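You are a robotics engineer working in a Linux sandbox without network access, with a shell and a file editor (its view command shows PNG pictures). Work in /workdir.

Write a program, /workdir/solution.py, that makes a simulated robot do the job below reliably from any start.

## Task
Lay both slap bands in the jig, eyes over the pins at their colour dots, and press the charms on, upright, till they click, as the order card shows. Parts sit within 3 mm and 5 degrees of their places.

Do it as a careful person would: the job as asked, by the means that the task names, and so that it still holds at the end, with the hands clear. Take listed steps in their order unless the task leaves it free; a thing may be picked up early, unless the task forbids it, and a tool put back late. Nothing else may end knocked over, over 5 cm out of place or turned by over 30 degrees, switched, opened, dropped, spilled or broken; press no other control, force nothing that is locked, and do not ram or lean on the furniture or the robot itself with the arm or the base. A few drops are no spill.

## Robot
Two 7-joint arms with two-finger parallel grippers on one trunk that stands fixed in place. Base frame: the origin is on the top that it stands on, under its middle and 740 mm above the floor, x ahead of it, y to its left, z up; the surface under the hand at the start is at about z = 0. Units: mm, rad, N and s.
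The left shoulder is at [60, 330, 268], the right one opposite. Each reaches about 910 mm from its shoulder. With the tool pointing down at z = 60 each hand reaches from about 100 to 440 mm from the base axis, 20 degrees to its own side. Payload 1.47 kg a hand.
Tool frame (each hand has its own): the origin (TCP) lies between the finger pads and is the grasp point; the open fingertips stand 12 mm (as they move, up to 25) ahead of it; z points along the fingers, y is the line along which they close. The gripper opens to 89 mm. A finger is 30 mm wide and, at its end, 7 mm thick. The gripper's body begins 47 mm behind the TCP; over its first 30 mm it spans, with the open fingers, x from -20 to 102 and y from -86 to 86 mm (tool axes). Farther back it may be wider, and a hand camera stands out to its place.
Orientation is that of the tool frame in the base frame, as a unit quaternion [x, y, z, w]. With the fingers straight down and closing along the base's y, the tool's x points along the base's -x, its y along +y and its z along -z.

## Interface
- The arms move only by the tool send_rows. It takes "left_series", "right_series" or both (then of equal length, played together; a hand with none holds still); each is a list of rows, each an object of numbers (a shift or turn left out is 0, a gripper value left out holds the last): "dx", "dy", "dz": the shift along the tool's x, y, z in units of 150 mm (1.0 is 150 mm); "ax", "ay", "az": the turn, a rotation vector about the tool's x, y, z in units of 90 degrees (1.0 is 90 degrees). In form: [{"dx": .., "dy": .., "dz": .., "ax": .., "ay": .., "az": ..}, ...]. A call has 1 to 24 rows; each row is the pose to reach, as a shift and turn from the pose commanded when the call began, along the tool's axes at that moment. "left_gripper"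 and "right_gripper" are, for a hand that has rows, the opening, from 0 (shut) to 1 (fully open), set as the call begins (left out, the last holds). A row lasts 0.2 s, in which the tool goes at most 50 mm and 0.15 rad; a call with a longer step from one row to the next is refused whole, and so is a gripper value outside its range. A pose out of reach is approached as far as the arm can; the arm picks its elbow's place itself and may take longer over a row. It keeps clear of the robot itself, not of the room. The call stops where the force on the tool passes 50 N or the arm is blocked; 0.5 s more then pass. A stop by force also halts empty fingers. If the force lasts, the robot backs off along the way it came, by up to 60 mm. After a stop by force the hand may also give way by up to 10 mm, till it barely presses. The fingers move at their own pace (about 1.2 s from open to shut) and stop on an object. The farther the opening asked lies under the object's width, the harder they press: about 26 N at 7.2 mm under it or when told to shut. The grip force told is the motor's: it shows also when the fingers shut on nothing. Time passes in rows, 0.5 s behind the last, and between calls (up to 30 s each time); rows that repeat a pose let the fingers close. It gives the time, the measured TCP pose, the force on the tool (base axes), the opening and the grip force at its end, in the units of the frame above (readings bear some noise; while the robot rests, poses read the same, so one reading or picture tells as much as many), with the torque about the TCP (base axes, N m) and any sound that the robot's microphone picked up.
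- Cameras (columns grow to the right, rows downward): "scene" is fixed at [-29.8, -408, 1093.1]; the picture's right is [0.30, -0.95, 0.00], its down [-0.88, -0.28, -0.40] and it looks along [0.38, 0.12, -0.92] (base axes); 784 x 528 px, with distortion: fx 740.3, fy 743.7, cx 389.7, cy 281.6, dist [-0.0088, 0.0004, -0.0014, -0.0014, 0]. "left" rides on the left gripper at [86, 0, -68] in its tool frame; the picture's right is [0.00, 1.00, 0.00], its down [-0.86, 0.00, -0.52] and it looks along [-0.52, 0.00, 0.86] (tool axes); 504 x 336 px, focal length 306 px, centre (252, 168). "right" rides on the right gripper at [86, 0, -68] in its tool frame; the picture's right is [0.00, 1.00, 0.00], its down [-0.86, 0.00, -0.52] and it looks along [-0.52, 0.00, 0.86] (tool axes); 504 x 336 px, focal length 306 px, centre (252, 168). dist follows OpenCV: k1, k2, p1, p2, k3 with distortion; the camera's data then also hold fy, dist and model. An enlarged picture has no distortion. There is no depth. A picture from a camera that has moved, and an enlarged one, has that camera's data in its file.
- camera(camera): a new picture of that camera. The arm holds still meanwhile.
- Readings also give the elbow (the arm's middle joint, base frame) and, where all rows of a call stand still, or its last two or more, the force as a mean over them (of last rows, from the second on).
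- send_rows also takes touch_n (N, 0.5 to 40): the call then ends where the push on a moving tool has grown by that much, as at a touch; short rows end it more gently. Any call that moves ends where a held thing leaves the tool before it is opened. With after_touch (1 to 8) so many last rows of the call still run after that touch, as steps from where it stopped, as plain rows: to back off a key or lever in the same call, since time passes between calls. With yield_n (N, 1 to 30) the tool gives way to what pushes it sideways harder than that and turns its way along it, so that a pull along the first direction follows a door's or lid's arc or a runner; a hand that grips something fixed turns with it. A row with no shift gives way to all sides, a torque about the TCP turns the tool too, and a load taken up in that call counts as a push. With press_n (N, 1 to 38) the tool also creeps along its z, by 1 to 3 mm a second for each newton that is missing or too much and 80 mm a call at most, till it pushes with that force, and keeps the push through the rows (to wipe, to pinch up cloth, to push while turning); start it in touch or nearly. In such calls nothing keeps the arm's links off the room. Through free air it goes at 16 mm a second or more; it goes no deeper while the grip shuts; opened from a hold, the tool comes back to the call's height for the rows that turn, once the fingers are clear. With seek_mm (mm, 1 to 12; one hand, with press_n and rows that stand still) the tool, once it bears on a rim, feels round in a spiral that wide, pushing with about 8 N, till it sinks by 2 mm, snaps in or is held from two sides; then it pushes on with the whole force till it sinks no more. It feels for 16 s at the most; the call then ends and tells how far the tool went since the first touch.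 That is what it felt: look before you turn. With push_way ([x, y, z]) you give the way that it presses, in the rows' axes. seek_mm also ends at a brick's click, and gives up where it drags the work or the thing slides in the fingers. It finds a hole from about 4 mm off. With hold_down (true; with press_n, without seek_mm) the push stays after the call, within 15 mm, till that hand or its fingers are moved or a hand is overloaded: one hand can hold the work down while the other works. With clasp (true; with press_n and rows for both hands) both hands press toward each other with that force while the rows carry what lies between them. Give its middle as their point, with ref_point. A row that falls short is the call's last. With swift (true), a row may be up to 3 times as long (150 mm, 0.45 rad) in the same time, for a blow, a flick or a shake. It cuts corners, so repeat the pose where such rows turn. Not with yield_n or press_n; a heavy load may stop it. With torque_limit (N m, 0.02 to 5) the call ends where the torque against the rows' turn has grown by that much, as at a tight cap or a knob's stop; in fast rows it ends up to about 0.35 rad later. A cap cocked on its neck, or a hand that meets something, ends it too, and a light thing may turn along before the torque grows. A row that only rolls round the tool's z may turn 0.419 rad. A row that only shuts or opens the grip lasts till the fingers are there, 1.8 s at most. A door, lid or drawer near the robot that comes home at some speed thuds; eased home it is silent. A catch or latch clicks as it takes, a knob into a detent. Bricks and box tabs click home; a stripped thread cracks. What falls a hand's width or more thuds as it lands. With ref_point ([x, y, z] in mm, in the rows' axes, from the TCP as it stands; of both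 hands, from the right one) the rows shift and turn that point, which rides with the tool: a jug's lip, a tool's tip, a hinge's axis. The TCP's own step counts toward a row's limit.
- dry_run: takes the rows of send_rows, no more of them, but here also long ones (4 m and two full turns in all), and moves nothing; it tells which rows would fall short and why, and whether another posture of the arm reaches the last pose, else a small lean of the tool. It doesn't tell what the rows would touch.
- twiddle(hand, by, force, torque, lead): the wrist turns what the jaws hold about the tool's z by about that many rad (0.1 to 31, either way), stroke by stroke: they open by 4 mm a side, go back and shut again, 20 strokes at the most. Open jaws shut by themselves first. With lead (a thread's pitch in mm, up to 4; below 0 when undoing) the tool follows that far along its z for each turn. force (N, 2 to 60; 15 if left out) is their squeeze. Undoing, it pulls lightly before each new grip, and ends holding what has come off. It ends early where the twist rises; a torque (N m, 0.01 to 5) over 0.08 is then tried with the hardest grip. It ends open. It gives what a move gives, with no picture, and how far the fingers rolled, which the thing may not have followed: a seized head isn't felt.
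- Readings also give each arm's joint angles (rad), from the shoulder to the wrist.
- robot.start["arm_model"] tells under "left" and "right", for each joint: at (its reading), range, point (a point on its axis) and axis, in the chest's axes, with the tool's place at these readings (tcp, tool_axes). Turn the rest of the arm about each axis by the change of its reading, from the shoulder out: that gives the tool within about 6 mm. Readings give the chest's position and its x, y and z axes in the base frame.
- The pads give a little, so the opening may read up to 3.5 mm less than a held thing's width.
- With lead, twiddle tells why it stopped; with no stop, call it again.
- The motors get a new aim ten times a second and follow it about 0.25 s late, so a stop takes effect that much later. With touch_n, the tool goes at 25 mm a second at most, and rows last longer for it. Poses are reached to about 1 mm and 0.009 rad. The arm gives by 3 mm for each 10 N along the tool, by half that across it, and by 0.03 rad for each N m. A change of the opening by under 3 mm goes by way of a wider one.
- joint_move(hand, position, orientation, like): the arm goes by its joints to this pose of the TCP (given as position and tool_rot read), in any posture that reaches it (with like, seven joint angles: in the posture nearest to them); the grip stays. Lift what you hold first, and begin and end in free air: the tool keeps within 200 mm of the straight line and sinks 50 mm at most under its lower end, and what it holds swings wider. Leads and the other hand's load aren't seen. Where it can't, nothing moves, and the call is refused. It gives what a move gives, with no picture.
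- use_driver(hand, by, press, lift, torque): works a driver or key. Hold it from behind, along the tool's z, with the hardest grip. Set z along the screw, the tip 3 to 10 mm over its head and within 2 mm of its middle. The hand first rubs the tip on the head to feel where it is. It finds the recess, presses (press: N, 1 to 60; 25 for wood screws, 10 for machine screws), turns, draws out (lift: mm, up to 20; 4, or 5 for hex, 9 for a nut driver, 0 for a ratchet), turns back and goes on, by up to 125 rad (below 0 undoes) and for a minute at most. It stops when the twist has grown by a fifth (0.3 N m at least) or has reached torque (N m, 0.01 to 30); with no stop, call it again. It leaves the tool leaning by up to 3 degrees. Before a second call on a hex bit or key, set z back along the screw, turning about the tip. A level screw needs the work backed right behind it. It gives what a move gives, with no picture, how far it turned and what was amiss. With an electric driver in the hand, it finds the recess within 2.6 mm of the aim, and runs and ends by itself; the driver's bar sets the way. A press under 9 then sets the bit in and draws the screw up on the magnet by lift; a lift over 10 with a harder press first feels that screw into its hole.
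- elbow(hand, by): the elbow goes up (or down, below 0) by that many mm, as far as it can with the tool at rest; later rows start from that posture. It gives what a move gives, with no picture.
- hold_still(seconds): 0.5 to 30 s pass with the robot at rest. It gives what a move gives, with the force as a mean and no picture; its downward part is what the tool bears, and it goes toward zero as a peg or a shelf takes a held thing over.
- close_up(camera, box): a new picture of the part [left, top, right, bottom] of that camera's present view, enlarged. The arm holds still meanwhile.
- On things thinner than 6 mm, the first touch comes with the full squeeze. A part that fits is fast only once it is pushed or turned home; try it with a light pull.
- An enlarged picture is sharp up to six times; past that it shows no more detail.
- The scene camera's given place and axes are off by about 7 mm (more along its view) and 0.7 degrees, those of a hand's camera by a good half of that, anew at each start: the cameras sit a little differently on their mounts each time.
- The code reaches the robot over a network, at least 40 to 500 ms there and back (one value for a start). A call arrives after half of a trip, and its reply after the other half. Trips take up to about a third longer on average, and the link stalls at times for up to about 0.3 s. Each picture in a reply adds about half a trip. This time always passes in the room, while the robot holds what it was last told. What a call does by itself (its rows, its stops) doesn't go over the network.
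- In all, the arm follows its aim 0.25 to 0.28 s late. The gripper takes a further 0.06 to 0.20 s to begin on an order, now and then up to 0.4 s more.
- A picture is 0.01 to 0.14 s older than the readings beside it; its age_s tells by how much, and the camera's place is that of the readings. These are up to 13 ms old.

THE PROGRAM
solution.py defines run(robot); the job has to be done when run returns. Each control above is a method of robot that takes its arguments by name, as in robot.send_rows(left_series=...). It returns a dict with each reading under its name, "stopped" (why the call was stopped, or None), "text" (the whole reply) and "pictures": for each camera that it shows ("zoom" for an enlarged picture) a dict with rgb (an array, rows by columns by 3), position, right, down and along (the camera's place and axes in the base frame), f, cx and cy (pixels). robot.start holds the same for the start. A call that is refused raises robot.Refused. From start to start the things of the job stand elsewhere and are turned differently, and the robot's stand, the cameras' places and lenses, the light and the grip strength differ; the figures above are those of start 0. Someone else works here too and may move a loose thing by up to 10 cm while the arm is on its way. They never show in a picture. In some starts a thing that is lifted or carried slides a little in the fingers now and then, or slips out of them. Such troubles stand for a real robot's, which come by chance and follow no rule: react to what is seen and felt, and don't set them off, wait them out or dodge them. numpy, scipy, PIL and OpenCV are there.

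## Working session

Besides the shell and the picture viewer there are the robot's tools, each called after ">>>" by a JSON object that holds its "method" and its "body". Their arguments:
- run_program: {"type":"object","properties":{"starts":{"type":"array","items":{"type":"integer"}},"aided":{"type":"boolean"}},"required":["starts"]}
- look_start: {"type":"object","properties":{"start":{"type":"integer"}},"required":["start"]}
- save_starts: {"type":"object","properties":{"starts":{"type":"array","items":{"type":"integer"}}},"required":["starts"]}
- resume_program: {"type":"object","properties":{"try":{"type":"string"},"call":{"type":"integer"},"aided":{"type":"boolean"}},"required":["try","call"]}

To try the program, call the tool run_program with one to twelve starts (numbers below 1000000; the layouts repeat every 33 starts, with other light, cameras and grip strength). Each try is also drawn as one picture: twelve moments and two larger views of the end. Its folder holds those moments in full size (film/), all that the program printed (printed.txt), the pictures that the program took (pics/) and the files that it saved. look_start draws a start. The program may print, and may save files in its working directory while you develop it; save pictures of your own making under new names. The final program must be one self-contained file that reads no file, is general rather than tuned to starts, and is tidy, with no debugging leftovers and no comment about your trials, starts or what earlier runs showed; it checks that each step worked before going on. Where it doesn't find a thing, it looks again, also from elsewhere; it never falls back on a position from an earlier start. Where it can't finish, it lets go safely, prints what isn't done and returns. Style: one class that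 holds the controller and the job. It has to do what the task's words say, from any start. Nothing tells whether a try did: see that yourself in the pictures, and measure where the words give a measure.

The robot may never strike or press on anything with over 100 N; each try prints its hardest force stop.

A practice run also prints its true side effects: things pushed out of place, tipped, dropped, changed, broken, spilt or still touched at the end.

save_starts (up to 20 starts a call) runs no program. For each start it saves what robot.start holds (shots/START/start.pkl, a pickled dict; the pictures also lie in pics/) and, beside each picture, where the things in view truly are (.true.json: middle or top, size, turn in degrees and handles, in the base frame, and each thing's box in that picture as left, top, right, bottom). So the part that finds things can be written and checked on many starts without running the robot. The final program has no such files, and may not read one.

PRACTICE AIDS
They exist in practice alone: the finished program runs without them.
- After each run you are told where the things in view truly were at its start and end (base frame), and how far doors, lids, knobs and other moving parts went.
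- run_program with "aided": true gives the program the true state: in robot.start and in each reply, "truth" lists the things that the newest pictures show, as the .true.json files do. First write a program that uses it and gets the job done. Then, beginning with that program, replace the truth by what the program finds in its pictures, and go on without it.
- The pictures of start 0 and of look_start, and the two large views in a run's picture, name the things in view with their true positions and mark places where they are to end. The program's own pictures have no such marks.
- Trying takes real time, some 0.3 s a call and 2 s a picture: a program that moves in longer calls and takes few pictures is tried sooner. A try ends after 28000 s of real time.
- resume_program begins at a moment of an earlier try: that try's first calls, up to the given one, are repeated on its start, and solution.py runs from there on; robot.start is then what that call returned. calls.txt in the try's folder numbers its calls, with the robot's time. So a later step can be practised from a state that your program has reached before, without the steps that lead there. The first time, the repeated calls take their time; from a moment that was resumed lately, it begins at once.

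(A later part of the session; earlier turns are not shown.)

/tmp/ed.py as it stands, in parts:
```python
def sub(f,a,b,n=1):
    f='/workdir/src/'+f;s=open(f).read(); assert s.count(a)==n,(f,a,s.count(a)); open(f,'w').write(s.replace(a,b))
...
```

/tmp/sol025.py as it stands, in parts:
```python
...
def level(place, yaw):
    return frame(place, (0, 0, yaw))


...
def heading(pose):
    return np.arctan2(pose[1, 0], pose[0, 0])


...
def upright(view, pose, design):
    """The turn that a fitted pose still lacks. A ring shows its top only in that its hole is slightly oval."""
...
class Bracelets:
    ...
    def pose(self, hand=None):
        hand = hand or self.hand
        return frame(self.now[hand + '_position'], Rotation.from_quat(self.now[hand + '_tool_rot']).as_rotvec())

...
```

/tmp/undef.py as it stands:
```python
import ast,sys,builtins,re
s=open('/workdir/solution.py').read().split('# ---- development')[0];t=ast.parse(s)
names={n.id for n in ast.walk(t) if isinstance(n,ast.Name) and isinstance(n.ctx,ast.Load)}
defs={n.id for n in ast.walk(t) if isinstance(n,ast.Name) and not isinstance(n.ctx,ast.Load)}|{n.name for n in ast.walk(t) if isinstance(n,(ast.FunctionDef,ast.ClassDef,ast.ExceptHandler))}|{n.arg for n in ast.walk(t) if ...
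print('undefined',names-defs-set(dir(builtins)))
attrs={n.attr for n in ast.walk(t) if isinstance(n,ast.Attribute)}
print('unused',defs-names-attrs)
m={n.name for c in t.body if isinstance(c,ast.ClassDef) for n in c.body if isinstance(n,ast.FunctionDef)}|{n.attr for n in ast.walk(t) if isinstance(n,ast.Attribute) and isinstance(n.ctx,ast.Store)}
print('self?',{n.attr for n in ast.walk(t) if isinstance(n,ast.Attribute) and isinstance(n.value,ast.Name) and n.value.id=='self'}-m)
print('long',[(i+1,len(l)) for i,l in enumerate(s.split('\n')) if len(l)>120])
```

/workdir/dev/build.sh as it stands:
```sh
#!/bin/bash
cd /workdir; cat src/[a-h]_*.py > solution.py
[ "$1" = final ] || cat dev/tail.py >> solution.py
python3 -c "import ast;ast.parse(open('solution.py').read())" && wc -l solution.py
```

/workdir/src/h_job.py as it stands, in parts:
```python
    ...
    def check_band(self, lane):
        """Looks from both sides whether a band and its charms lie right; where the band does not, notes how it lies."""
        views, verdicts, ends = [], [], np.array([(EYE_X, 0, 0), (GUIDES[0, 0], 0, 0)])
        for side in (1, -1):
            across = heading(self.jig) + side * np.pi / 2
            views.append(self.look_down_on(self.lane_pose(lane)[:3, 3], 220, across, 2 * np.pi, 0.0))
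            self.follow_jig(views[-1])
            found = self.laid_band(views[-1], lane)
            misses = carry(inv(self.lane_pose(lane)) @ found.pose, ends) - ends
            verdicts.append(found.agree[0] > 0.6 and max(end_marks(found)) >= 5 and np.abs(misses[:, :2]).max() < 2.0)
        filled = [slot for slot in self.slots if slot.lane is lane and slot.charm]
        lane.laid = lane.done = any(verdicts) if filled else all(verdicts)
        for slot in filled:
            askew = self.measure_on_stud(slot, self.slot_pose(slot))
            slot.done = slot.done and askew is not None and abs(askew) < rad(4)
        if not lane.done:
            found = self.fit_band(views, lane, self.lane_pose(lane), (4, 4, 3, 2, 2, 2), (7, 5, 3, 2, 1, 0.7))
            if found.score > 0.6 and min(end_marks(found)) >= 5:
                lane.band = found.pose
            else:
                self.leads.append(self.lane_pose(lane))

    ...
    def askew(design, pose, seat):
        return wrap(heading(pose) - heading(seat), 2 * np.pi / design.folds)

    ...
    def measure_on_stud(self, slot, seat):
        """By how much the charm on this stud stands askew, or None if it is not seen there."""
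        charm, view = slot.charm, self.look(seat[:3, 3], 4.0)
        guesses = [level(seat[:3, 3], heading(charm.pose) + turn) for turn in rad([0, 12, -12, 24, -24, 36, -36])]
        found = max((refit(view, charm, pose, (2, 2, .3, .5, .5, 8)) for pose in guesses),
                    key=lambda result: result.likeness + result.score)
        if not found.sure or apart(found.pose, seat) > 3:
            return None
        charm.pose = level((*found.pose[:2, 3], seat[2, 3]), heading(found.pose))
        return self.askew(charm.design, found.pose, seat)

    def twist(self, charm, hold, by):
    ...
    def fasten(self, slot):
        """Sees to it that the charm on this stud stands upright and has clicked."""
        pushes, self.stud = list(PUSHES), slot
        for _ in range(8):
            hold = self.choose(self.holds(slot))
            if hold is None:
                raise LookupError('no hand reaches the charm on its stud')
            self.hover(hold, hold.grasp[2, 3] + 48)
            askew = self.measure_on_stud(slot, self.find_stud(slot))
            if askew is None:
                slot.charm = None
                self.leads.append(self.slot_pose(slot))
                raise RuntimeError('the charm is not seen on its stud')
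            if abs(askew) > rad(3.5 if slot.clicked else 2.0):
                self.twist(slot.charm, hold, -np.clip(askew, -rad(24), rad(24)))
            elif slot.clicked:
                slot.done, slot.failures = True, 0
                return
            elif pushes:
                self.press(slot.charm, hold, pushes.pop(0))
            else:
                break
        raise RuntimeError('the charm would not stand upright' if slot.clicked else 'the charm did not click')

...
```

View /workdir/v/a.png

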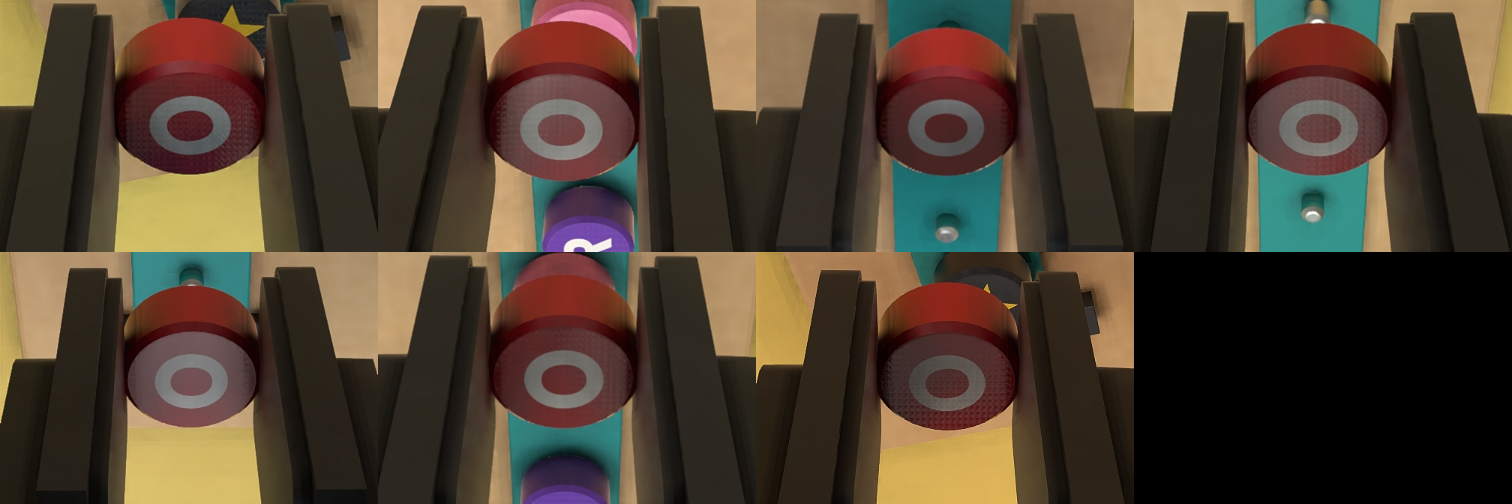

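```bash
cd /tmp; cat > e13.py <<'EOF'
from ed import *
H='h_job.py'
sub(H,"""        charm.pose = level((*found.pose[:2, 3], seat[2, 3]), heading(found.pose))
        return self.askew(charm.design, found.pose, seat)
""","""        flat = level(found.pose[:3, 3], heading(found.pose))
        flat = flat @ upright(view, flat @ charm.printed, charm.design)
        charm.pose = level((*flat[:2, 3], seat[2, 3]), heading(flat))
        return self.askew(charm.design, flat, seat)
""")
sub(H,"rad(3.5 if slot.clicked else 2.0)","rad(2.6 if slot.clicked else 2.0)")
sub(H,"abs(askew) < rad(4)","abs(askew) < rad(3.5)")
EOF
python3 e13.py; cd /workdir; dev/build.sh; python3 /tmp/undef.py; grep -n -B3 -A12 "Setback" runs/025_start56/log.txt | cut -c1-200 | head -50; grep -c seek_mm runs/025_start*/log.txt
```

```text
1994 solution.py
undefined set()
unused {None, '__init__', '_'}
self? set()
long []
81-#94 t138.9 lay_band/take L6 [89.5, 86.4, 40.5] F[-0.1, 0.4, 1.5] w36.4 {'touch_n': 5.0} ["stopped in row 6 (left hand): the force on the tool changed by as much as was asked; the commanded pose now
82-#95 t141.0 take/grip L1 [90.0, 87.2, 41.3] F[-0.4, -0.1, 3.9] w24.9 {'gripper': 0.19} 
83-#97 t144.5 seat_band/travel L13 [266.0, -230.8, 106.2] F[-0.6, 0.2, 0.5] w16.4  ['stopped in row 12 (left hand): the held thing left the tool; the commanded pose is now the measured one']
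84:Setback: the thing slipped out of the fingers
85-#99 t148.5 find_band/look_down_on L14 [281.2, -229.2, 248.4] F[0.2, 0.3, 0.5] w88.1 {'gripper': 1.0} 
86-#100 pic find_band/look_down_on left [0, 0, 504, 336]
87-   find_band 189.6 -142.7 1.7 y-82.43 t0.6 cpu0.3
88-#101 dry travel/reachable ['left hand would fall short: row 4, 5, 6, 7, 8, 9, 10, 11, 12, 13, 14, 15, 16, 17, 18, 19 (row 4: the arm would meet the other arm; short by 8.0 mm and 0.07 rad; another 
89-#103 t154.0 hover/travel L18 [188.8, -143.4, 120.6] F[-0.5, 0.4, -0.7] w35.8 {'gripper': 0.4} 
90-#104 pic _run_code/lay_band left [0, 0, 504, 336]
91-   fit lay_band BAND 189.5 -143.1 1.7 y-82.38 t0.5 d[ 0.4 -0.2 -0.1] s0.75 [1.0, 0.2, 0.8, 0.9, 1.0, 1.0, 0.6, 0.5, 0.0]
92-#105 t156.1 lay_band/take L4 [189.5, -144.0, 38.7] F[-0.4, -0.1, -0.6] w35.8 {'gripper': 0.4} 
93-#106 t158.2 lay_band/take L6 [189.1, -144.0, 27.5] F[-0.1, -0.5, 1.0] w36.0 {'touch_n': 5.0} ["stopped in row 6 (left hand): the force on the tool changed by as much as was asked; the commanded pos
94-#107 t159.2 take/grip L1 [189.3, -143.7, 27.5] F[0.4, -0.9, 1.2] w36.0 {'gripper': 0.4} 
95:Setback: the fingers came down on something
96-#108 t160.6 recover/rise L3 [189.5, -143.4, 99.5] F[-0.9, 0.6, 0.1] w35.6  
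97-#110 t164.9 find_band/look_down_on L14 [204.6, -142.3, 248.9] F[-0.6, 0.3, -0.4] w88.3 {'gripper': 1.0} 
98-#111 pic find_band/look_down_on left [0, 0, 504, 336]
99-   find_band 177.4 -115.5 2.5 y-82.28 t1.4 cpu0.3
100-#113 t169.4 hover/travel L14 [178.7, -115.9, 119.0] F[0.4, 0.5, -0.8] w36.3 {'gripper': 0.4} 
101-#114 pic _run_code/lay_band left [0, 0, 504, 336]
102-   fit lay_band BAND 176.9 -115.8 1.9 y-82.27 t0.4 d[ 0.2 -0.5 -0.6] s0.75 [1.0, 0.3, 0.8, 0.7, 1.0, 1.0, 0.8, 0.5, 0.0]
103-#115 t171.4 lay_band/take L4 [176.0, -116.1, 37.9] F[0.6, -0.5, -0.5] w36.3 {'gripper': 0.4} 
104-#116 t173.4 lay_band/take L6 [177.7, -117.2, 25.5] F[0.1, 0.1, -0.6] w36.3 {'touch_n': 5.0} 
105-#117 t174.6 lay_band/take L2 [177.2, -115.9, 24.4] F[-0.3, 0.6, -0.8] w36.3 {'touch_n': 5.0} 
106-#118 t176.7 take/grip L1 [176.6, -116.1, 25.2] F[-0.1, -1.0, 0.2] w24.9 {'gripper': 0.19} 
107-#120 t180.1 seat_band/travel L10 [303.2, -300.2, 114.7] F[0.0, 0.0, -0.1] w24.9  
runs/025_start24/log.txt:0
runs/025_start27/log.txt:7
runs/025_start30/log.txt:8
runs/025_start31/log.txt:8
runs/025_start32/log.txt:7
runs/025_start51/log.txt:5
runs/025_start56/log.txt:6
```

```bash
cd /workdir; df -h . | tail -1; du -sh runs; cp solution.py /tmp/sol026.py
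```

```text
/dev/vda        252G  3.1G   79G   4% /
1.5G	runs
```

>>> {"method": "run_program", "body": {"starts": [99,100,102,103,104,105,106,112,113,118,120,121]}}

```text
start 99: the program ran to its end; ended at 1152 s after 731 calls; force stops 0; side effects: none; picture: runs/026_start99/film.png
truly, at the start (base frame, mm): band jig middle [260.0, -245.0, 14.0], turned 75.0 degrees; slap band middle [161.0, 47.0, 18.0], turned -62.0 degrees; slap band middle [219.0, -533.0, 18.0], turned -95.0 degrees; heart charm middle [395.0, -645.0, 12.0], turned 155.0 degrees; letter m charm middle [425.0, 218.0, 5.0], turned 164.0 degrees; letter a charm middle [452.0, -532.0, 5.0], turned 85.0 degrees; letter m charm middle [509.0, 39.0, 5.0], turned -138.0 degrees; letter a charm middle [291.0, -609.0, 10.0], turned 85.0 degrees; letter n charm middle [469.0, -144.0, 5.0], turned -148.0 degrees; heart charm middle [392.0, -505.0, 12.0], turned 10.0 degrees; star charm middle [308.0, 62.0, 12.0], turned 27.0 degrees; letter b charm middle [267.0, -713.0, 5.0], turned -75.0 degrees; letter r charm middle [459.0, -58.0, 5.0], turned 96.0 degrees; letter a charm middle [280.0, -535.0, 5.0], turned -83.0 degrees; letter v charm middle [326.0, 102.0, 12.0], turned -64.0 degrees; letter o charm middle [326.0, -498.0, 12.0], turned -45.0 degrees
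truly, at the end (base frame, mm): band jig middle [260.0, -245.0, 14.0], turned 75.0 degrees; slap band middle [225.0, -236.0, 22.0], turned 75.0 degrees; slap band middle [294.0, -254.0, 22.0], turned 75.0 degrees; heart charm middle [249.0, -147.0, 28.0], turned 75.0 degrees; letter m charm middle [213.0, -282.0, 28.0], turned 75.0 degrees; letter a charm middle [297.0, -247.0, 28.0], turned 74.0 degrees; letter m charm middle [227.0, -228.0, 28.0], turned 75.0 degrees; letter a charm middle [235.0, -201.0, 28.0], turned 75.0 degrees; letter n charm middle [242.0, -174.0, 28.0], turned -105.0 degrees; heart charm middle [205.0, -309.0, 28.0], turned 74.0 degrees; star charm middle [274.0, -328.0, 28.0], turned 2.0 degrees; letter b charm middle [282.0, -301.0, 28.0], turned 75.0 degrees; letter r charm middle [289.0, -274.0, 28.0], turned 74.0 degrees; letter a charm middle [220.0, -255.0, 28.0], turned 75.0 degrees; letter v charm middle [304.0, -220.0, 28.0], turned 73.0 degrees; letter o charm middle [312.0, -193.0, 28.0], turned 74.0 degrees
Setback: no way to the next pose
Setback: no way to the next pose
Setback: what seemed a fallen charm is none
Setback: a charm is no longer where it was seen
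Both bands are laid and all charms are on.
real 1483 sim 1151.4

start 100: the program ran to its end; ended at 682 s after 594 calls; force stops 0; side effects: none; picture: runs/026_start100/film.png
truly, at the start (base frame, mm): band jig middle [279.0, -133.0, 14.0], turned -173.0 degrees; slap band middle [215.0, 153.0, 18.0], turned -69.0 degrees; heart charm middle [483.0, -634.0, 5.0], turned 14.0 degrees; letter m charm middle [437.0, 268.0, 5.0], turned -10.0 degrees; letter a charm middle [400.0, -567.0, 12.0], turned 117.0 degrees; letter m charm middle [410.0, 322.0, 5.0], turned -43.0 degrees; letter a charm middle [351.0, -511.0, 12.0], turned -63.0 degrees; letter n charm middle [485.0, 44.0, 5.0], turned 161.0 degrees; heart charm middle [408.0, -406.0, 12.0], turned -74.0 degrees; star charm middle [312.0, 160.0, 12.0], turned -179.0 degrees; letter r charm middle [601.0, 89.0, 5.0], turned 8.0 degrees; letter a charm middle [342.0, -461.0, 12.0], turned -59.0 degrees; letter v charm middle [359.0, 254.0, 12.0], turned -86.0 degrees; letter o charm middle [352.0, -407.0, 12.0], turned -57.0 degrees; star charm middle [307.0, 100.0, 12.0], turned -149.0 degrees; order card middle [571.0, -214.0, 133.0], turned -90.0 degrees
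truly, at the end (base frame, mm): band jig middle [279.0, -133.0, 14.0], turned -173.0 degrees; slap band middle [283.0, -169.0, 22.0], turned -173.0 degrees; slap band middle [275.0, -97.0, 22.0], turned -174.0 degrees; heart charm middle [359.0, -160.0, 28.0], turned -171.0 degrees; letter m charm middle [275.0, -170.0, 28.0], turned -173.0 degrees; letter a charm middle [247.0, -173.0, 28.0], turned -175.0 degrees; letter m charm middle [331.0, -163.0, 28.0], turned -173.0 degrees; letter a charm middle [303.0, -167.0, 28.0], turned -174.0 degrees; letter n charm middle [220.0, -176.0, 28.0], turned -173.0 degrees; heart charm middle [192.0, -180.0, 28.0], turned -171.0 degrees; star charm middle [184.0, -107.0, 28.0], turned 114.0 degrees; letter b charm middle [323.0, -92.0, 28.0], turned -173.0 degrees; letter r charm middle [295.0, -95.0, 28.0], turned -173.0 degrees; letter a charm middle [267.0, -98.0, 28.0], turned -172.0 degrees; letter v charm middle [239.0, -101.0, 28.0], turned -175.0 degrees; letter o charm middle [212.0, -104.0, 28.0], turned 6.0 degrees
Setback: the thing slipped out of the fingers
Both bands are laid and all charms are on.
real 998 sim 682.4

start 102: the program ran to its end; ended at 871 s after 756 calls; force stops 0; side effects: none; picture: runs/026_start102/film.png
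truly, at the start (base frame, mm): band jig middle [321.0, 292.0, 14.0], turned -173.0 degrees; slap band middle [169.0, 520.0, 18.0], turned -79.0 degrees; heart charm middle [441.0, -155.0, 5.0], turned -1.0 degrees; letter m charm middle [488.0, 658.0, 5.0], turned -40.0 degrees; letter a charm middle [375.0, -102.0, 12.0], turned -27.0 degrees; letter m charm middle [337.0, 699.0, 5.0], turned -160.0 degrees; letter n charm middle [458.0, 458.0, 5.0], turned -155.0 degrees; heart charm middle [553.0, 36.0, 5.0], turned -38.0 degrees; star charm middle [316.0, 531.0, 12.0], turned -58.0 degrees; letter r charm middle [452.0, 519.0, 5.0], turned 138.0 degrees; letter a charm middle [317.0, -54.0, 12.0], turned -66.0 degrees; letter v charm middle [287.0, 596.0, 12.0], turned 53.0 degrees; letter o charm middle [289.0, -1.0, 12.0], turned -87.0 degrees; star charm middle [318.0, 481.0, 12.0], turned -99.0 degrees; letter e charm middle [368.0, 50.0, 12.0], turned -51.0 degrees; moon charm middle [372.0, -51.0, 12.0], turned -143.0 degrees
truly, at the end (base frame, mm): band jig middle [321.0, 292.0, 14.0], turned -173.0 degrees; slap band middle [326.0, 256.0, 22.0], turned -172.0 degrees; slap band middle [317.0, 328.0, 22.0], turned -173.0 degrees; heart charm middle [401.0, 266.0, 28.0], turned -172.0 degrees; letter m charm middle [318.0, 255.0, 28.0], turned -173.0 degrees; letter a charm middle [290.0, 252.0, 28.0], turned -172.0 degrees; letter m charm middle [374.0, 263.0, 28.0], turned -173.0 degrees; letter a charm middle [309.0, 327.0, 28.0], turned -173.0 degrees; letter n charm middle [262.0, 248.0, 28.0], turned -173.0 degrees; heart charm middle [235.0, 244.0, 28.0], turned -172.0 degrees; star charm middle [392.0, 337.0, 28.0], turned -101.0 degrees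; letter b charm middle [364.0, 334.0, 28.0], turned -173.0 degrees; letter r charm middle [336.0, 330.0, 28.0], turned -172.0 degrees; letter a charm middle [346.0, 259.0, 28.0], turned -173.0 degrees; letter v charm middle [281.0, 323.0, 28.0], turned -173.0 degrees; letter o charm middle [253.0, 320.0, 28.0], turned 8.0 degrees
Setback: the thing slipped out of the fingers
Both bands are laid and all charms are on.
real 1229 sim 870.7

start 103: the program ran to its end; ended at 1038 s after 854 calls; force stops 0; side effects: none; picture: runs/026_start103/film.png
truly, at the start (base frame, mm): band jig middle [303.0, -150.0, 14.0], turned -90.0 degrees; slap band middle [112.0, 40.0, 18.0], turned -74.0 degrees; slap band middle [161.0, -449.0, 18.0], turned -93.0 degrees; heart charm middle [444.0, -547.0, 10.0], turned -55.0 degrees; letter a charm middle [428.0, -496.0, 12.0], turned 64.0 degrees; letter m charm middle [454.0, 135.0, 5.0], turned 56.0 degrees; letter a charm middle [321.0, -522.0, 10.0], turned 131.0 degrees; letter n charm middle [471.0, -125.0, 5.0], turned 22.0 degrees; heart charm middle [445.0, -405.0, 9.0], turned -92.0 degrees; star charm middle [322.0, 146.0, 12.0], turned -56.0 degrees; letter b charm middle [265.0, -613.0, 5.0], turned 92.0 degrees; letter r charm middle [405.0, 174.0, 12.0], turned -96.0 degrees; letter a charm middle [354.0, -456.0, 12.0], turned -68.0 degrees; letter v charm middle [353.0, 200.0, 12.0], turned -156.0 degrees; letter o charm middle [285.0, -340.0, 5.0], turned 156.0 degrees; star charm middle [332.0, 33.0, 12.0], turned -134.0 degrees
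truly, at the end (base frame, mm): band jig middle [301.0, -151.0, 14.0], turned -90.0 degrees; slap band middle [338.0, -151.0, 22.0], turned -90.0 degrees; slap band middle [266.0, -150.0, 22.0], turned -90.0 degrees; heart charm middle [338.0, -243.0, 28.0], turned -90.0 degrees; letter m charm middle [337.0, -103.0, 28.0], turned -92.0 degrees; letter a charm middle [266.0, -158.0, 28.0], turned -90.0 degrees; letter m charm middle [338.0, -159.0, 28.0], turned -89.0 degrees; letter a charm middle [338.0, -131.0, 28.0], turned -90.0 degrees; letter n charm middle [338.0, -215.0, 28.0], turned 90.0 degrees; heart charm middle [337.0, -75.0, 28.0], turned -90.0 degrees; star charm middle [266.0, -242.0, 28.0], turned -17.0 degrees; letter b charm middle [265.0, -102.0, 28.0], turned -90.0 degrees; letter r charm middle [266.0, -130.0, 28.0], turned -89.0 degrees; letter a charm middle [338.0, -187.0, 28.0], turned -89.0 degrees; letter v charm middle [266.0, -186.0, 28.0], turned -89.0 degrees; letter o charm middle [266.0, -214.0, 28.0], turned -88.0 degrees
Setback: the thing slipped out of the fingers
Setback: the thing is not in the fingers
Setback: what seemed a fallen charm is none
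Both bands are laid and all charms are on.
real 1425 sim 1038.1

start 104: the program ran to its end; ended at 1148 s after 731 calls; force stops 0; side effects: none; picture: runs/026_start104/film.png
truly, at the start (base frame, mm): band jig middle [303.0, -150.0, 14.0], turned -90.0 degrees; slap band middle [119.0, 20.0, 18.0], turned -93.0 degrees; slap band middle [175.0, -382.0, 18.0], turned -86.0 degrees; heart charm middle [242.0, -575.0, 5.0], turned -6.0 degrees; letter m charm middle [488.0, 317.0, 5.0], turned 107.0 degrees; letter a charm middle [548.0, -506.0, 5.0], turned -152.0 degrees; letter m charm middle [487.0, 211.0, 5.0], turned -86.0 degrees; letter a charm middle [303.0, -517.0, 12.0], turned 162.0 degrees; letter n charm middle [449.0, -4.0, 5.0], turned -170.0 degrees; heart charm middle [504.0, -395.0, 5.0], turned 62.0 degrees; star charm middle [293.0, 157.0, 12.0], turned -50.0 degrees; letter b charm middle [237.0, -642.0, 5.0], turned 91.0 degrees; letter r charm middle [437.0, 103.0, 5.0], turned 26.0 degrees; letter a charm middle [293.0, -439.0, 12.0], turned -119.0 degrees; letter v charm middle [314.0, 212.0, 12.0], turned -68.0 degrees; letter o charm middle [310.0, -384.0, 12.0], turned -43.0 degrees
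truly, at the end (base frame, mm): band jig middle [303.0, -149.0, 14.0], turned -90.0 degrees; slap band middle [339.0, -149.0, 22.0], turned -90.0 degrees; slap band middle [267.0, -149.0, 22.0], turned -90.0 degrees; heart charm middle [340.0, -241.0, 28.0], turned -91.0 degrees; letter m charm middle [339.0, -157.0, 28.0], turned -90.0 degrees; letter a charm middle [339.0, -185.0, 28.0], turned -89.0 degrees; letter m charm middle [339.0, -101.0, 28.0], turned -90.0 degrees; letter a charm middle [339.0, -129.0, 28.0], turned -90.0 degrees; letter n charm middle [340.0, -213.0, 28.0], turned 90.0 degrees; heart charm middle [339.0, -73.0, 28.0], turned -88.0 degrees; star charm middle [268.0, -241.0, 28.0], turned -90.0 degrees; letter b charm middle [267.0, -101.0, 28.0], turned -90.0 degrees; letter r charm middle [267.0, -129.0, 28.0], turned -89.0 degrees; letter a charm middle [267.0, -157.0, 28.0], turned -89.0 degrees; letter v charm middle [267.0, -185.0, 28.0], turned -92.0 degrees; letter o charm middle [267.0, -213.0, 28.0], turned -92.0 degrees

Both bands are laid and all charms are on.
real 1434 sim 1148.1

start 105: the program ran to its end; ended at 1457 s after 758 calls; force stops 0; side effects: none; picture: runs/026_start105/film.png
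truly, at the start (base frame, mm): band jig middle [340.0, 250.0, 14.0], turned 180.0 degrees; slap band middle [184.0, 514.0, 18.0], turned -73.0 degrees; slap band middle [112.0, 1.0, 18.0], turned -88.0 degrees; heart charm middle [383.0, -243.0, 5.0], turned -124.0 degrees; letter m charm middle [398.0, 589.0, 12.0], turned 34.0 degrees; letter a charm middle [518.0, -84.0, 5.0], turned -60.0 degrees; letter m charm middle [514.0, 597.0, 5.0], turned 31.0 degrees; letter a charm middle [291.0, -108.0, 10.0], turned -43.0 degrees; letter n charm middle [481.0, 378.0, 5.0], turned 173.0 degrees; star charm middle [320.0, 439.0, 12.0], turned -63.0 degrees; letter b charm middle [326.0, -152.0, 12.0], turned -129.0 degrees; letter r charm middle [458.0, 460.0, 5.0], turned 80.0 degrees; letter a charm middle [310.0, -50.0, 12.0], turned -30.0 degrees; letter v charm middle [307.0, 500.0, 12.0], turned -53.0 degrees; letter o charm middle [291.0, -3.0, 10.0], turned -81.0 degrees; star charm middle [309.0, 393.0, 12.0], turned 65.0 degrees
truly, at the end (base frame, mm): band jig middle [340.0, 250.0, 14.0], turned 180.0 degrees; slap band middle [184.0, 514.0, 18.0], turned -73.0 degrees; slap band middle [112.0, 1.0, 18.0], turned -88.0 degrees; heart charm middle [383.0, -243.0, 5.0], turned -124.0 degrees; letter m charm middle [398.0, 589.0, 12.0], turned 34.0 degrees; letter a charm middle [518.0, -84.0, 5.0], turned -60.0 degrees; letter m charm middle [514.0, 597.0, 5.0], turned 31.0 degrees; letter a charm middle [291.0, -108.0, 10.0], turned -43.0 degrees; letter n charm middle [481.0, 378.0, 5.0], turned 173.0 degrees; star charm middle [320.0, 439.0, 12.0], turned -63.0 degrees; letter b charm middle [326.0, -152.0, 12.0], turned -129.0 degrees; letter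 r charm middle [458.0, 460.0, 5.0], turned 80.0 degrees; letter a charm middle [310.0, -50.0, 12.0], turned -30.0 degrees; letter v charm middle [307.0, 500.0, 12.0], turned -53.0 degrees; letter o charm middle [291.0, -3.0, 10.0], turned -81.0 degrees; star charm middle [309.0, 393.0, 12.0], turned 65.0 degrees
card could not be read
Setback: the order card could not be read
Setback: the order card could not be read
Setback: the order card could not be read
Setback: the order card could not be read
Setback: the order card could not be read
Setback: the order card could not be read
Setback: the order card could not be read
Setback: the order card could not be read
Setback: the order card could not be read
Not done: reading the order card, band 1, band 2
real 1374 sim 1456.6

start 106: the program ran to its end; ended at 790 s after 633 calls; force stops 0; side effects: none; picture: runs/026_start106/film.png
truly, at the start (base frame, mm): band jig middle [283.0, -216.0, 14.0], turned -162.0 degrees; slap band middle [205.0, 64.0, 18.0], turned -105.0 degrees; slap band middle [138.0, -541.0, 18.0], turned -70.0 degrees; heart charm middle [406.0, -644.0, 12.0], turned 132.0 degrees; letter m charm middle [481.0, 83.0, 5.0], turned -97.0 degrees; letter a charm middle [381.0, -601.0, 12.0], turned -30.0 degrees; letter m charm middle [401.0, 145.0, 12.0], turned 120.0 degrees; letter a charm middle [290.0, -613.0, 9.0], turned -120.0 degrees; letter n charm middle [455.0, -5.0, 5.0], turned 46.0 degrees; heart charm middle [472.0, -430.0, 5.0], turned 8.0 degrees; star charm middle [325.0, 50.0, 12.0], turned -59.0 degrees; letter b charm middle [249.0, -552.0, 5.0], turned -9.0 degrees; letter r charm middle [522.0, 27.0, 5.0], turned 36.0 degrees; letter a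 charm middle [325.0, -550.0, 12.0], turned -68.0 degrees; letter v charm middle [326.0, 102.0, 12.0], turned -64.0 degrees; letter o charm middle [339.0, -488.0, 12.0], turned -134.0 degrees
truly, at the end (base frame, mm): band jig middle [283.0, -216.0, 14.0], turned -162.0 degrees; slap band middle [295.0, -250.0, 22.0], turned -162.0 degrees; slap band middle [272.0, -182.0, 22.0], turned -162.0 degrees; heart charm middle [367.0, -227.0, 28.0], turned -162.0 degrees; letter m charm middle [287.0, -253.0, 28.0], turned -163.0 degrees; letter a charm middle [314.0, -244.0, 28.0], turned -163.0 degrees; letter m charm middle [340.0, -236.0, 28.0], turned -162.0 degrees; letter a charm middle [264.0, -185.0, 28.0], turned -162.0 degrees; letter n charm middle [234.0, -270.0, 28.0], turned 18.0 degrees; heart charm middle [207.0, -278.0, 28.0], turned -162.0 degrees; star charm middle [344.0, -159.0, 28.0], turned -18.0 degrees; letter b charm middle [317.0, -167.0, 28.0], turned -162.0 degrees; letter r charm middle [291.0, -176.0, 28.0], turned -162.0 degrees; letter a charm middle [260.0, -261.0, 28.0], turned -163.0 degrees; letter v charm middle [237.0, -193.0, 28.0], turned -163.0 degrees; letter o charm middle [211.0, -202.0, 28.0], turned 16.0 degrees

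Both bands are laid and all charms are on.
real 1071 sim 790.4

start 112: the program ran to its end; ended at 933 s after 779 calls; force stops 0; side effects: none; picture: runs/026_start112/film.png
truly, at the start (base frame, mm): band jig middle [289.0, 278.0, 14.0], turned 173.0 degrees; slap band middle [153.0, 518.0, 18.0], turned -81.0 degrees; slap band middle [110.0, 2.0, 18.0], turned -74.0 degrees; heart charm middle [406.0, -197.0, 10.0], turned 48.0 degrees; letter m charm middle [483.0, 743.0, 5.0], turned 173.0 degrees; letter a charm middle [476.0, -92.0, 5.0], turned -149.0 degrees; letter m charm middle [493.0, 521.0, 5.0], turned -30.0 degrees; letter a charm middle [282.0, -104.0, 10.0], turned 131.0 degrees; letter n charm middle [454.0, 464.0, 5.0], turned -63.0 degrees; heart charm middle [400.0, -21.0, 12.0], turned 90.0 degrees; star charm middle [349.0, 546.0, 12.0], turned 86.0 degrees; letter b charm middle [296.0, -204.0, 10.0], turned -87.0 degrees; letter r charm middle [445.0, 508.0, 5.0], turned 159.0 degrees; letter a charm middle [316.0, -75.0, 12.0], turned -67.0 degrees; letter v charm middle [291.0, 733.0, 5.0], turned 144.0 degrees; letter o charm middle [349.0, -28.0, 12.0], turned 145.0 degrees
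truly, at the end (base frame, mm): band jig middle [289.0, 278.0, 14.0], turned 173.0 degrees; slap band middle [285.0, 243.0, 22.0], turned 173.0 degrees; slap band middle [293.0, 314.0, 22.0], turned 173.0 degrees; heart charm middle [360.0, 234.0, 28.0], turned 174.0 degrees; letter m charm middle [333.0, 237.0, 28.0], turned 174.0 degrees; letter a charm middle [285.0, 315.0, 28.0], turned 175.0 degrees; letter m charm middle [277.0, 244.0, 28.0], turned 174.0 degrees; letter a charm middle [305.0, 240.0, 28.0], turned 174.0 degrees; letter n charm middle [221.0, 250.0, 28.0], turned 173.0 degrees; heart charm middle [193.0, 253.0, 28.0], turned 174.0 degrees; star charm middle [369.0, 305.0, 28.0], turned 101.0 degrees; letter b charm middle [341.0, 308.0, 28.0], turned 174.0 degrees; letter r charm middle [313.0, 312.0, 28.0], turned 174.0 degrees; letter a charm middle [249.0, 247.0, 28.0], turned 175.0 degrees; letter v charm middle [257.0, 318.0, 28.0], turned 172.0 degrees; letter o charm middle [230.0, 321.0, 28.0], turned 173.0 degrees
Setback: the thing slipped out of the fingers
Setback: the thing slipped out of the fingers
Both bands are laid and all charms are on.
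real 1265 sim 933.3

start 113: the program ran to its end; ended at 945 s after 647 calls; force stops 0; side effects: none; picture: runs/026_start113/film.png
truly, at the start (base frame, mm): band jig middle [274.0, -243.0, 14.0], turned -171.0 degrees; slap band middle [147.0, -16.0, 18.0], turned -84.0 degrees; slap band middle [119.0, -529.0, 18.0], turned -62.0 degrees; heart charm middle [460.0, -584.0, 5.0], turned -40.0 degrees; letter m charm middle [559.0, 125.0, 5.0], turned 95.0 degrees; letter a charm middle [383.0, -601.0, 12.0], turned -159.0 degrees; letter m charm middle [379.0, 220.0, 12.0], turned -160.0 degrees; letter a charm middle [312.0, -587.0, 12.0], turned -78.0 degrees; letter n charm middle [373.0, -80.0, 5.0], turned -112.0 degrees; heart charm middle [473.0, -539.0, 5.0], turned -77.0 degrees; star charm middle [346.0, 128.0, 12.0], turned -32.0 degrees; letter b charm middle [362.0, -714.0, 5.0], turned -42.0 degrees; letter r charm middle [481.0, 72.0, 5.0], turned -91.0 degrees; letter a charm middle [317.0, -537.0, 12.0], turned -74.0 degrees; letter v charm middle [321.0, 169.0, 12.0], turned 66.0 degrees; letter o charm middle [325.0, -465.0, 12.0], turned 120.0 degrees
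truly, at the end (base frame, mm): band jig middle [274.0, -244.0, 14.0], turned -170.0 degrees; slap band middle [281.0, -280.0, 22.0], turned -170.0 degrees; slap band middle [268.0, -209.0, 22.0], turned -170.0 degrees; heart charm middle [356.0, -267.0, 28.0], turned -169.0 degrees; letter m charm middle [273.0, -282.0, 28.0], turned -170.0 degrees; letter a charm middle [260.0, -210.0, 28.0], turned -171.0 degrees; letter m charm middle [328.0, -272.0, 28.0], turned -171.0 degrees; letter a charm middle [300.0, -277.0, 28.0], turned -172.0 degrees; letter n charm middle [218.0, -291.0, 28.0], turned -171.0 degrees; star charm middle [343.0, -195.0, 28.0], turned -26.0 degrees; letter b charm middle [315.0, -200.0, 28.0], turned -170.0 degrees; letter r charm middle [288.0, -205.0, 28.0], turned -170.0 degrees; letter a charm middle [245.0, -286.0, 28.0], turned -171.0 degrees; letter v charm middle [233.0, -215.0, 28.0], turned -168.0 degrees; letter o charm middle [205.0, -220.0, 28.0], turned -170.0 degrees; star charm middle [177.0, -225.0, 28.0], turned -170.0 degrees
Setback: the thing is not in the fingers
Both bands are laid and all charms are on.
real 1238 sim 944.4

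start 118: the program ran to its end; ended at 747 s after 639 calls; force stops 0; side effects: none; picture: runs/026_start118/film.png
truly, at the start (base frame, mm): band jig middle [307.0, -114.0, 14.0], turned -178.0 degrees; slap band middle [236.0, 296.0, 18.0], turned -85.0 degrees; slap band middle [200.0, -369.0, 18.0], turned -101.0 degrees; heart charm middle [525.0, -443.0, 5.0], turned 136.0 degrees; letter m charm middle [420.0, 426.0, 5.0], turned -152.0 degrees; letter a charm middle [366.0, -422.0, 12.0], turned 6.0 degrees; letter m charm middle [441.0, 329.0, 5.0], turned -23.0 degrees; letter a charm middle [291.0, -423.0, 12.0], turned 50.0 degrees; letter n charm middle [335.0, 28.0, 5.0], turned -39.0 degrees; heart charm middle [395.0, -313.0, 12.0], turned -69.0 degrees; star charm middle [329.0, 239.0, 12.0], turned -44.0 degrees; letter b charm middle [391.0, -554.0, 5.0], turned 93.0 degrees; letter r charm middle [523.0, 244.0, 5.0], turned 5.0 degrees; letter a charm middle [331.0, -351.0, 12.0], turned -81.0 degrees; letter v charm middle [296.0, 323.0, 12.0], turned 174.0 degrees; letter o charm middle [343.0, -300.0, 12.0], turned -58.0 degrees
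truly, at the end (base frame, mm): band jig middle [308.0, -120.0, 14.0], turned -176.0 degrees; slap band middle [310.0, -156.0, 22.0], turned -176.0 degrees; slap band middle [304.0, -85.0, 22.0], turned -176.0 degrees; heart charm middle [218.0, -163.0, 28.0], turned -175.0 degrees; letter m charm middle [358.0, -153.0, 28.0], turned -175.0 degrees; letter a charm middle [274.0, -159.0, 28.0], turned -175.0 degrees; letter m charm middle [302.0, -157.0, 28.0], turned -175.0 degrees; letter a charm middle [296.0, -85.0, 28.0], turned -176.0 degrees; letter n charm middle [246.0, -161.0, 28.0], turned 2.0 degrees; heart charm middle [386.0, -151.0, 28.0], turned -175.0 degrees; star charm middle [213.0, -91.0, 28.0], turned -30.0 degrees; letter b charm middle [352.0, -81.0, 28.0], turned -176.0 degrees; letter r charm middle [324.0, -83.0, 28.0], turned -175.0 degrees; letter a charm middle [330.0, -155.0, 28.0], turned -176.0 degrees; letter v charm middle [269.0, -87.0, 28.0], turned -176.0 degrees; letter o charm middle [241.0, -89.0, 28.0], turned 4.0 degrees
Setback: the charm has turned in the fingers
Both bands are laid and all charms are on.
real 1074 sim 746.5

start 120: the program ran to its end; ended at 750 s after 633 calls; force stops 0; side effects: none; picture: runs/026_start120/film.png
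truly, at the start (base frame, mm): band jig middle [331.0, -163.0, 14.0], turned 39.0 degrees; slap band middle [144.0, 153.0, 18.0], turned -91.0 degrees; slap band middle [231.0, -452.0, 18.0], turned -89.0 degrees; heart charm middle [513.0, -599.0, 5.0], turned -35.0 degrees; letter m charm middle [516.0, 134.0, 5.0], turned -59.0 degrees; letter a charm middle [521.0, -492.0, 5.0], turned 91.0 degrees; letter m charm middle [364.0, 243.0, 12.0], turned -131.0 degrees; letter a charm middle [357.0, -565.0, 12.0], turned 171.0 degrees; letter n charm middle [454.0, 48.0, 5.0], turned -112.0 degrees; heart charm middle [460.0, -427.0, 5.0], turned 148.0 degrees; star charm middle [310.0, 191.0, 12.0], turned -59.0 degrees; letter b charm middle [306.0, -602.0, 9.0], turned 149.0 degrees; letter r charm middle [449.0, 150.0, 5.0], turned -176.0 degrees; letter v charm middle [227.0, 97.0, 5.0], turned 4.0 degrees; letter o charm middle [324.0, -391.0, 12.0], turned -96.0 degrees; star charm middle [326.0, 143.0, 12.0], turned -115.0 degrees
truly, at the end (base frame, mm): band jig middle [331.0, -163.0, 14.0], turned 39.0 degrees; slap band middle [309.0, -134.0, 22.0], turned 39.0 degrees; slap band middle [354.0, -190.0, 22.0], turned 39.0 degrees; heart charm middle [380.0, -77.0, 28.0], turned 39.0 degrees; letter m charm middle [315.0, -129.0, 28.0], turned 40.0 degrees; letter a charm middle [293.0, -147.0, 28.0], turned 39.0 degrees; letter m charm middle [271.0, -164.0, 28.0], turned 38.0 degrees; letter a charm middle [337.0, -112.0, 28.0], turned 40.0 degrees; letter n charm middle [359.0, -94.0, 28.0], turned -142.0 degrees; heart charm middle [250.0, -182.0, 28.0], turned 38.0 degrees; star charm middle [426.0, -133.0, 28.0], turned -105.0 degrees; letter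 b charm middle [316.0, -221.0, 28.0], turned 39.0 degrees; letter r charm middle [338.0, -203.0, 28.0], turned 39.0 degrees; letter a charm middle [360.0, -185.0, 28.0], turned 39.0 degrees; letter v charm middle [382.0, -168.0, 28.0], turned 40.0 degrees; letter o charm middle [404.0, -150.0, 28.0], turned -142.0 degrees
Setback: the thing is not in the fingers
Both bands are laid and all charms are on.
real 1059 sim 750.3

start 121: the program ran to its end; ended at 860 s after 625 calls; force stops 0; side effects: none; picture: runs/026_start121/film.png
truly, at the start (base frame, mm): band jig middle [276.0, -181.0, 14.0], turned -8.0 degrees; slap band middle [168.0, 70.0, 18.0], turned -79.0 degrees; slap band middle [119.0, -514.0, 18.0], turned -104.0 degrees; heart charm middle [519.0, -559.0, 5.0], turned -102.0 degrees; letter m charm middle [471.0, 193.0, 5.0], turned -163.0 degrees; letter a charm middle [473.0, -578.0, 5.0], turned 167.0 degrees; letter m charm middle [373.0, 125.0, 12.0], turned 70.0 degrees; letter a charm middle [317.0, -640.0, 12.0], turned -72.0 degrees; letter n charm middle [455.0, -70.0, 5.0], turned -137.0 degrees; heart charm middle [308.0, -429.0, 5.0], turned -68.0 degrees; star charm middle [325.0, 50.0, 12.0], turned -59.0 degrees; letter b charm middle [317.0, -691.0, 12.0], turned -129.0 degrees; letter r charm middle [451.0, 101.0, 5.0], turned 25.0 degrees; letter a charm middle [307.0, -567.0, 12.0], turned 151.0 degrees; letter v charm middle [255.0, 86.0, 5.0], turned -178.0 degrees; letter o charm middle [212.0, -434.0, 5.0], turned -26.0 degrees
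truly, at the end (base frame, mm): band jig middle [276.0, -181.0, 14.0], turned -8.0 degrees; slap band middle [280.0, -145.0, 22.0], turned -8.0 degrees; slap band middle [271.0, -217.0, 22.0], turned -8.0 degrees; heart charm middle [372.0, -157.0, 28.0], turned -8.0 degrees; letter m charm middle [288.0, -146.0, 28.0], turned -8.0 degrees; letter a charm middle [316.0, -150.0, 28.0], turned -8.0 degrees; letter m charm middle [233.0, -139.0, 28.0], turned -8.0 degrees; letter a charm middle [279.0, -218.0, 28.0], turned -8.0 degrees; letter n charm middle [344.0, -154.0, 28.0], turned 172.0 degrees; heart charm middle [205.0, -135.0, 28.0], turned -8.0 degrees; star charm middle [363.0, -229.0, 28.0], turned -80.0 degrees; letter b charm middle [224.0, -210.0, 28.0], turned -8.0 degrees; letter r charm middle [252.0, -214.0, 28.0], turned -8.0 degrees; letter a charm middle [261.0, -142.0, 28.0], turned -8.0 degrees; letter v charm middle [307.0, -221.0, 28.0], turned -8.0 degrees; letter o charm middle [335.0, -225.0, 28.0], turned -8.0 degrees

Both bands are laid and all charms are on.
real 1149 sim 859.7
```

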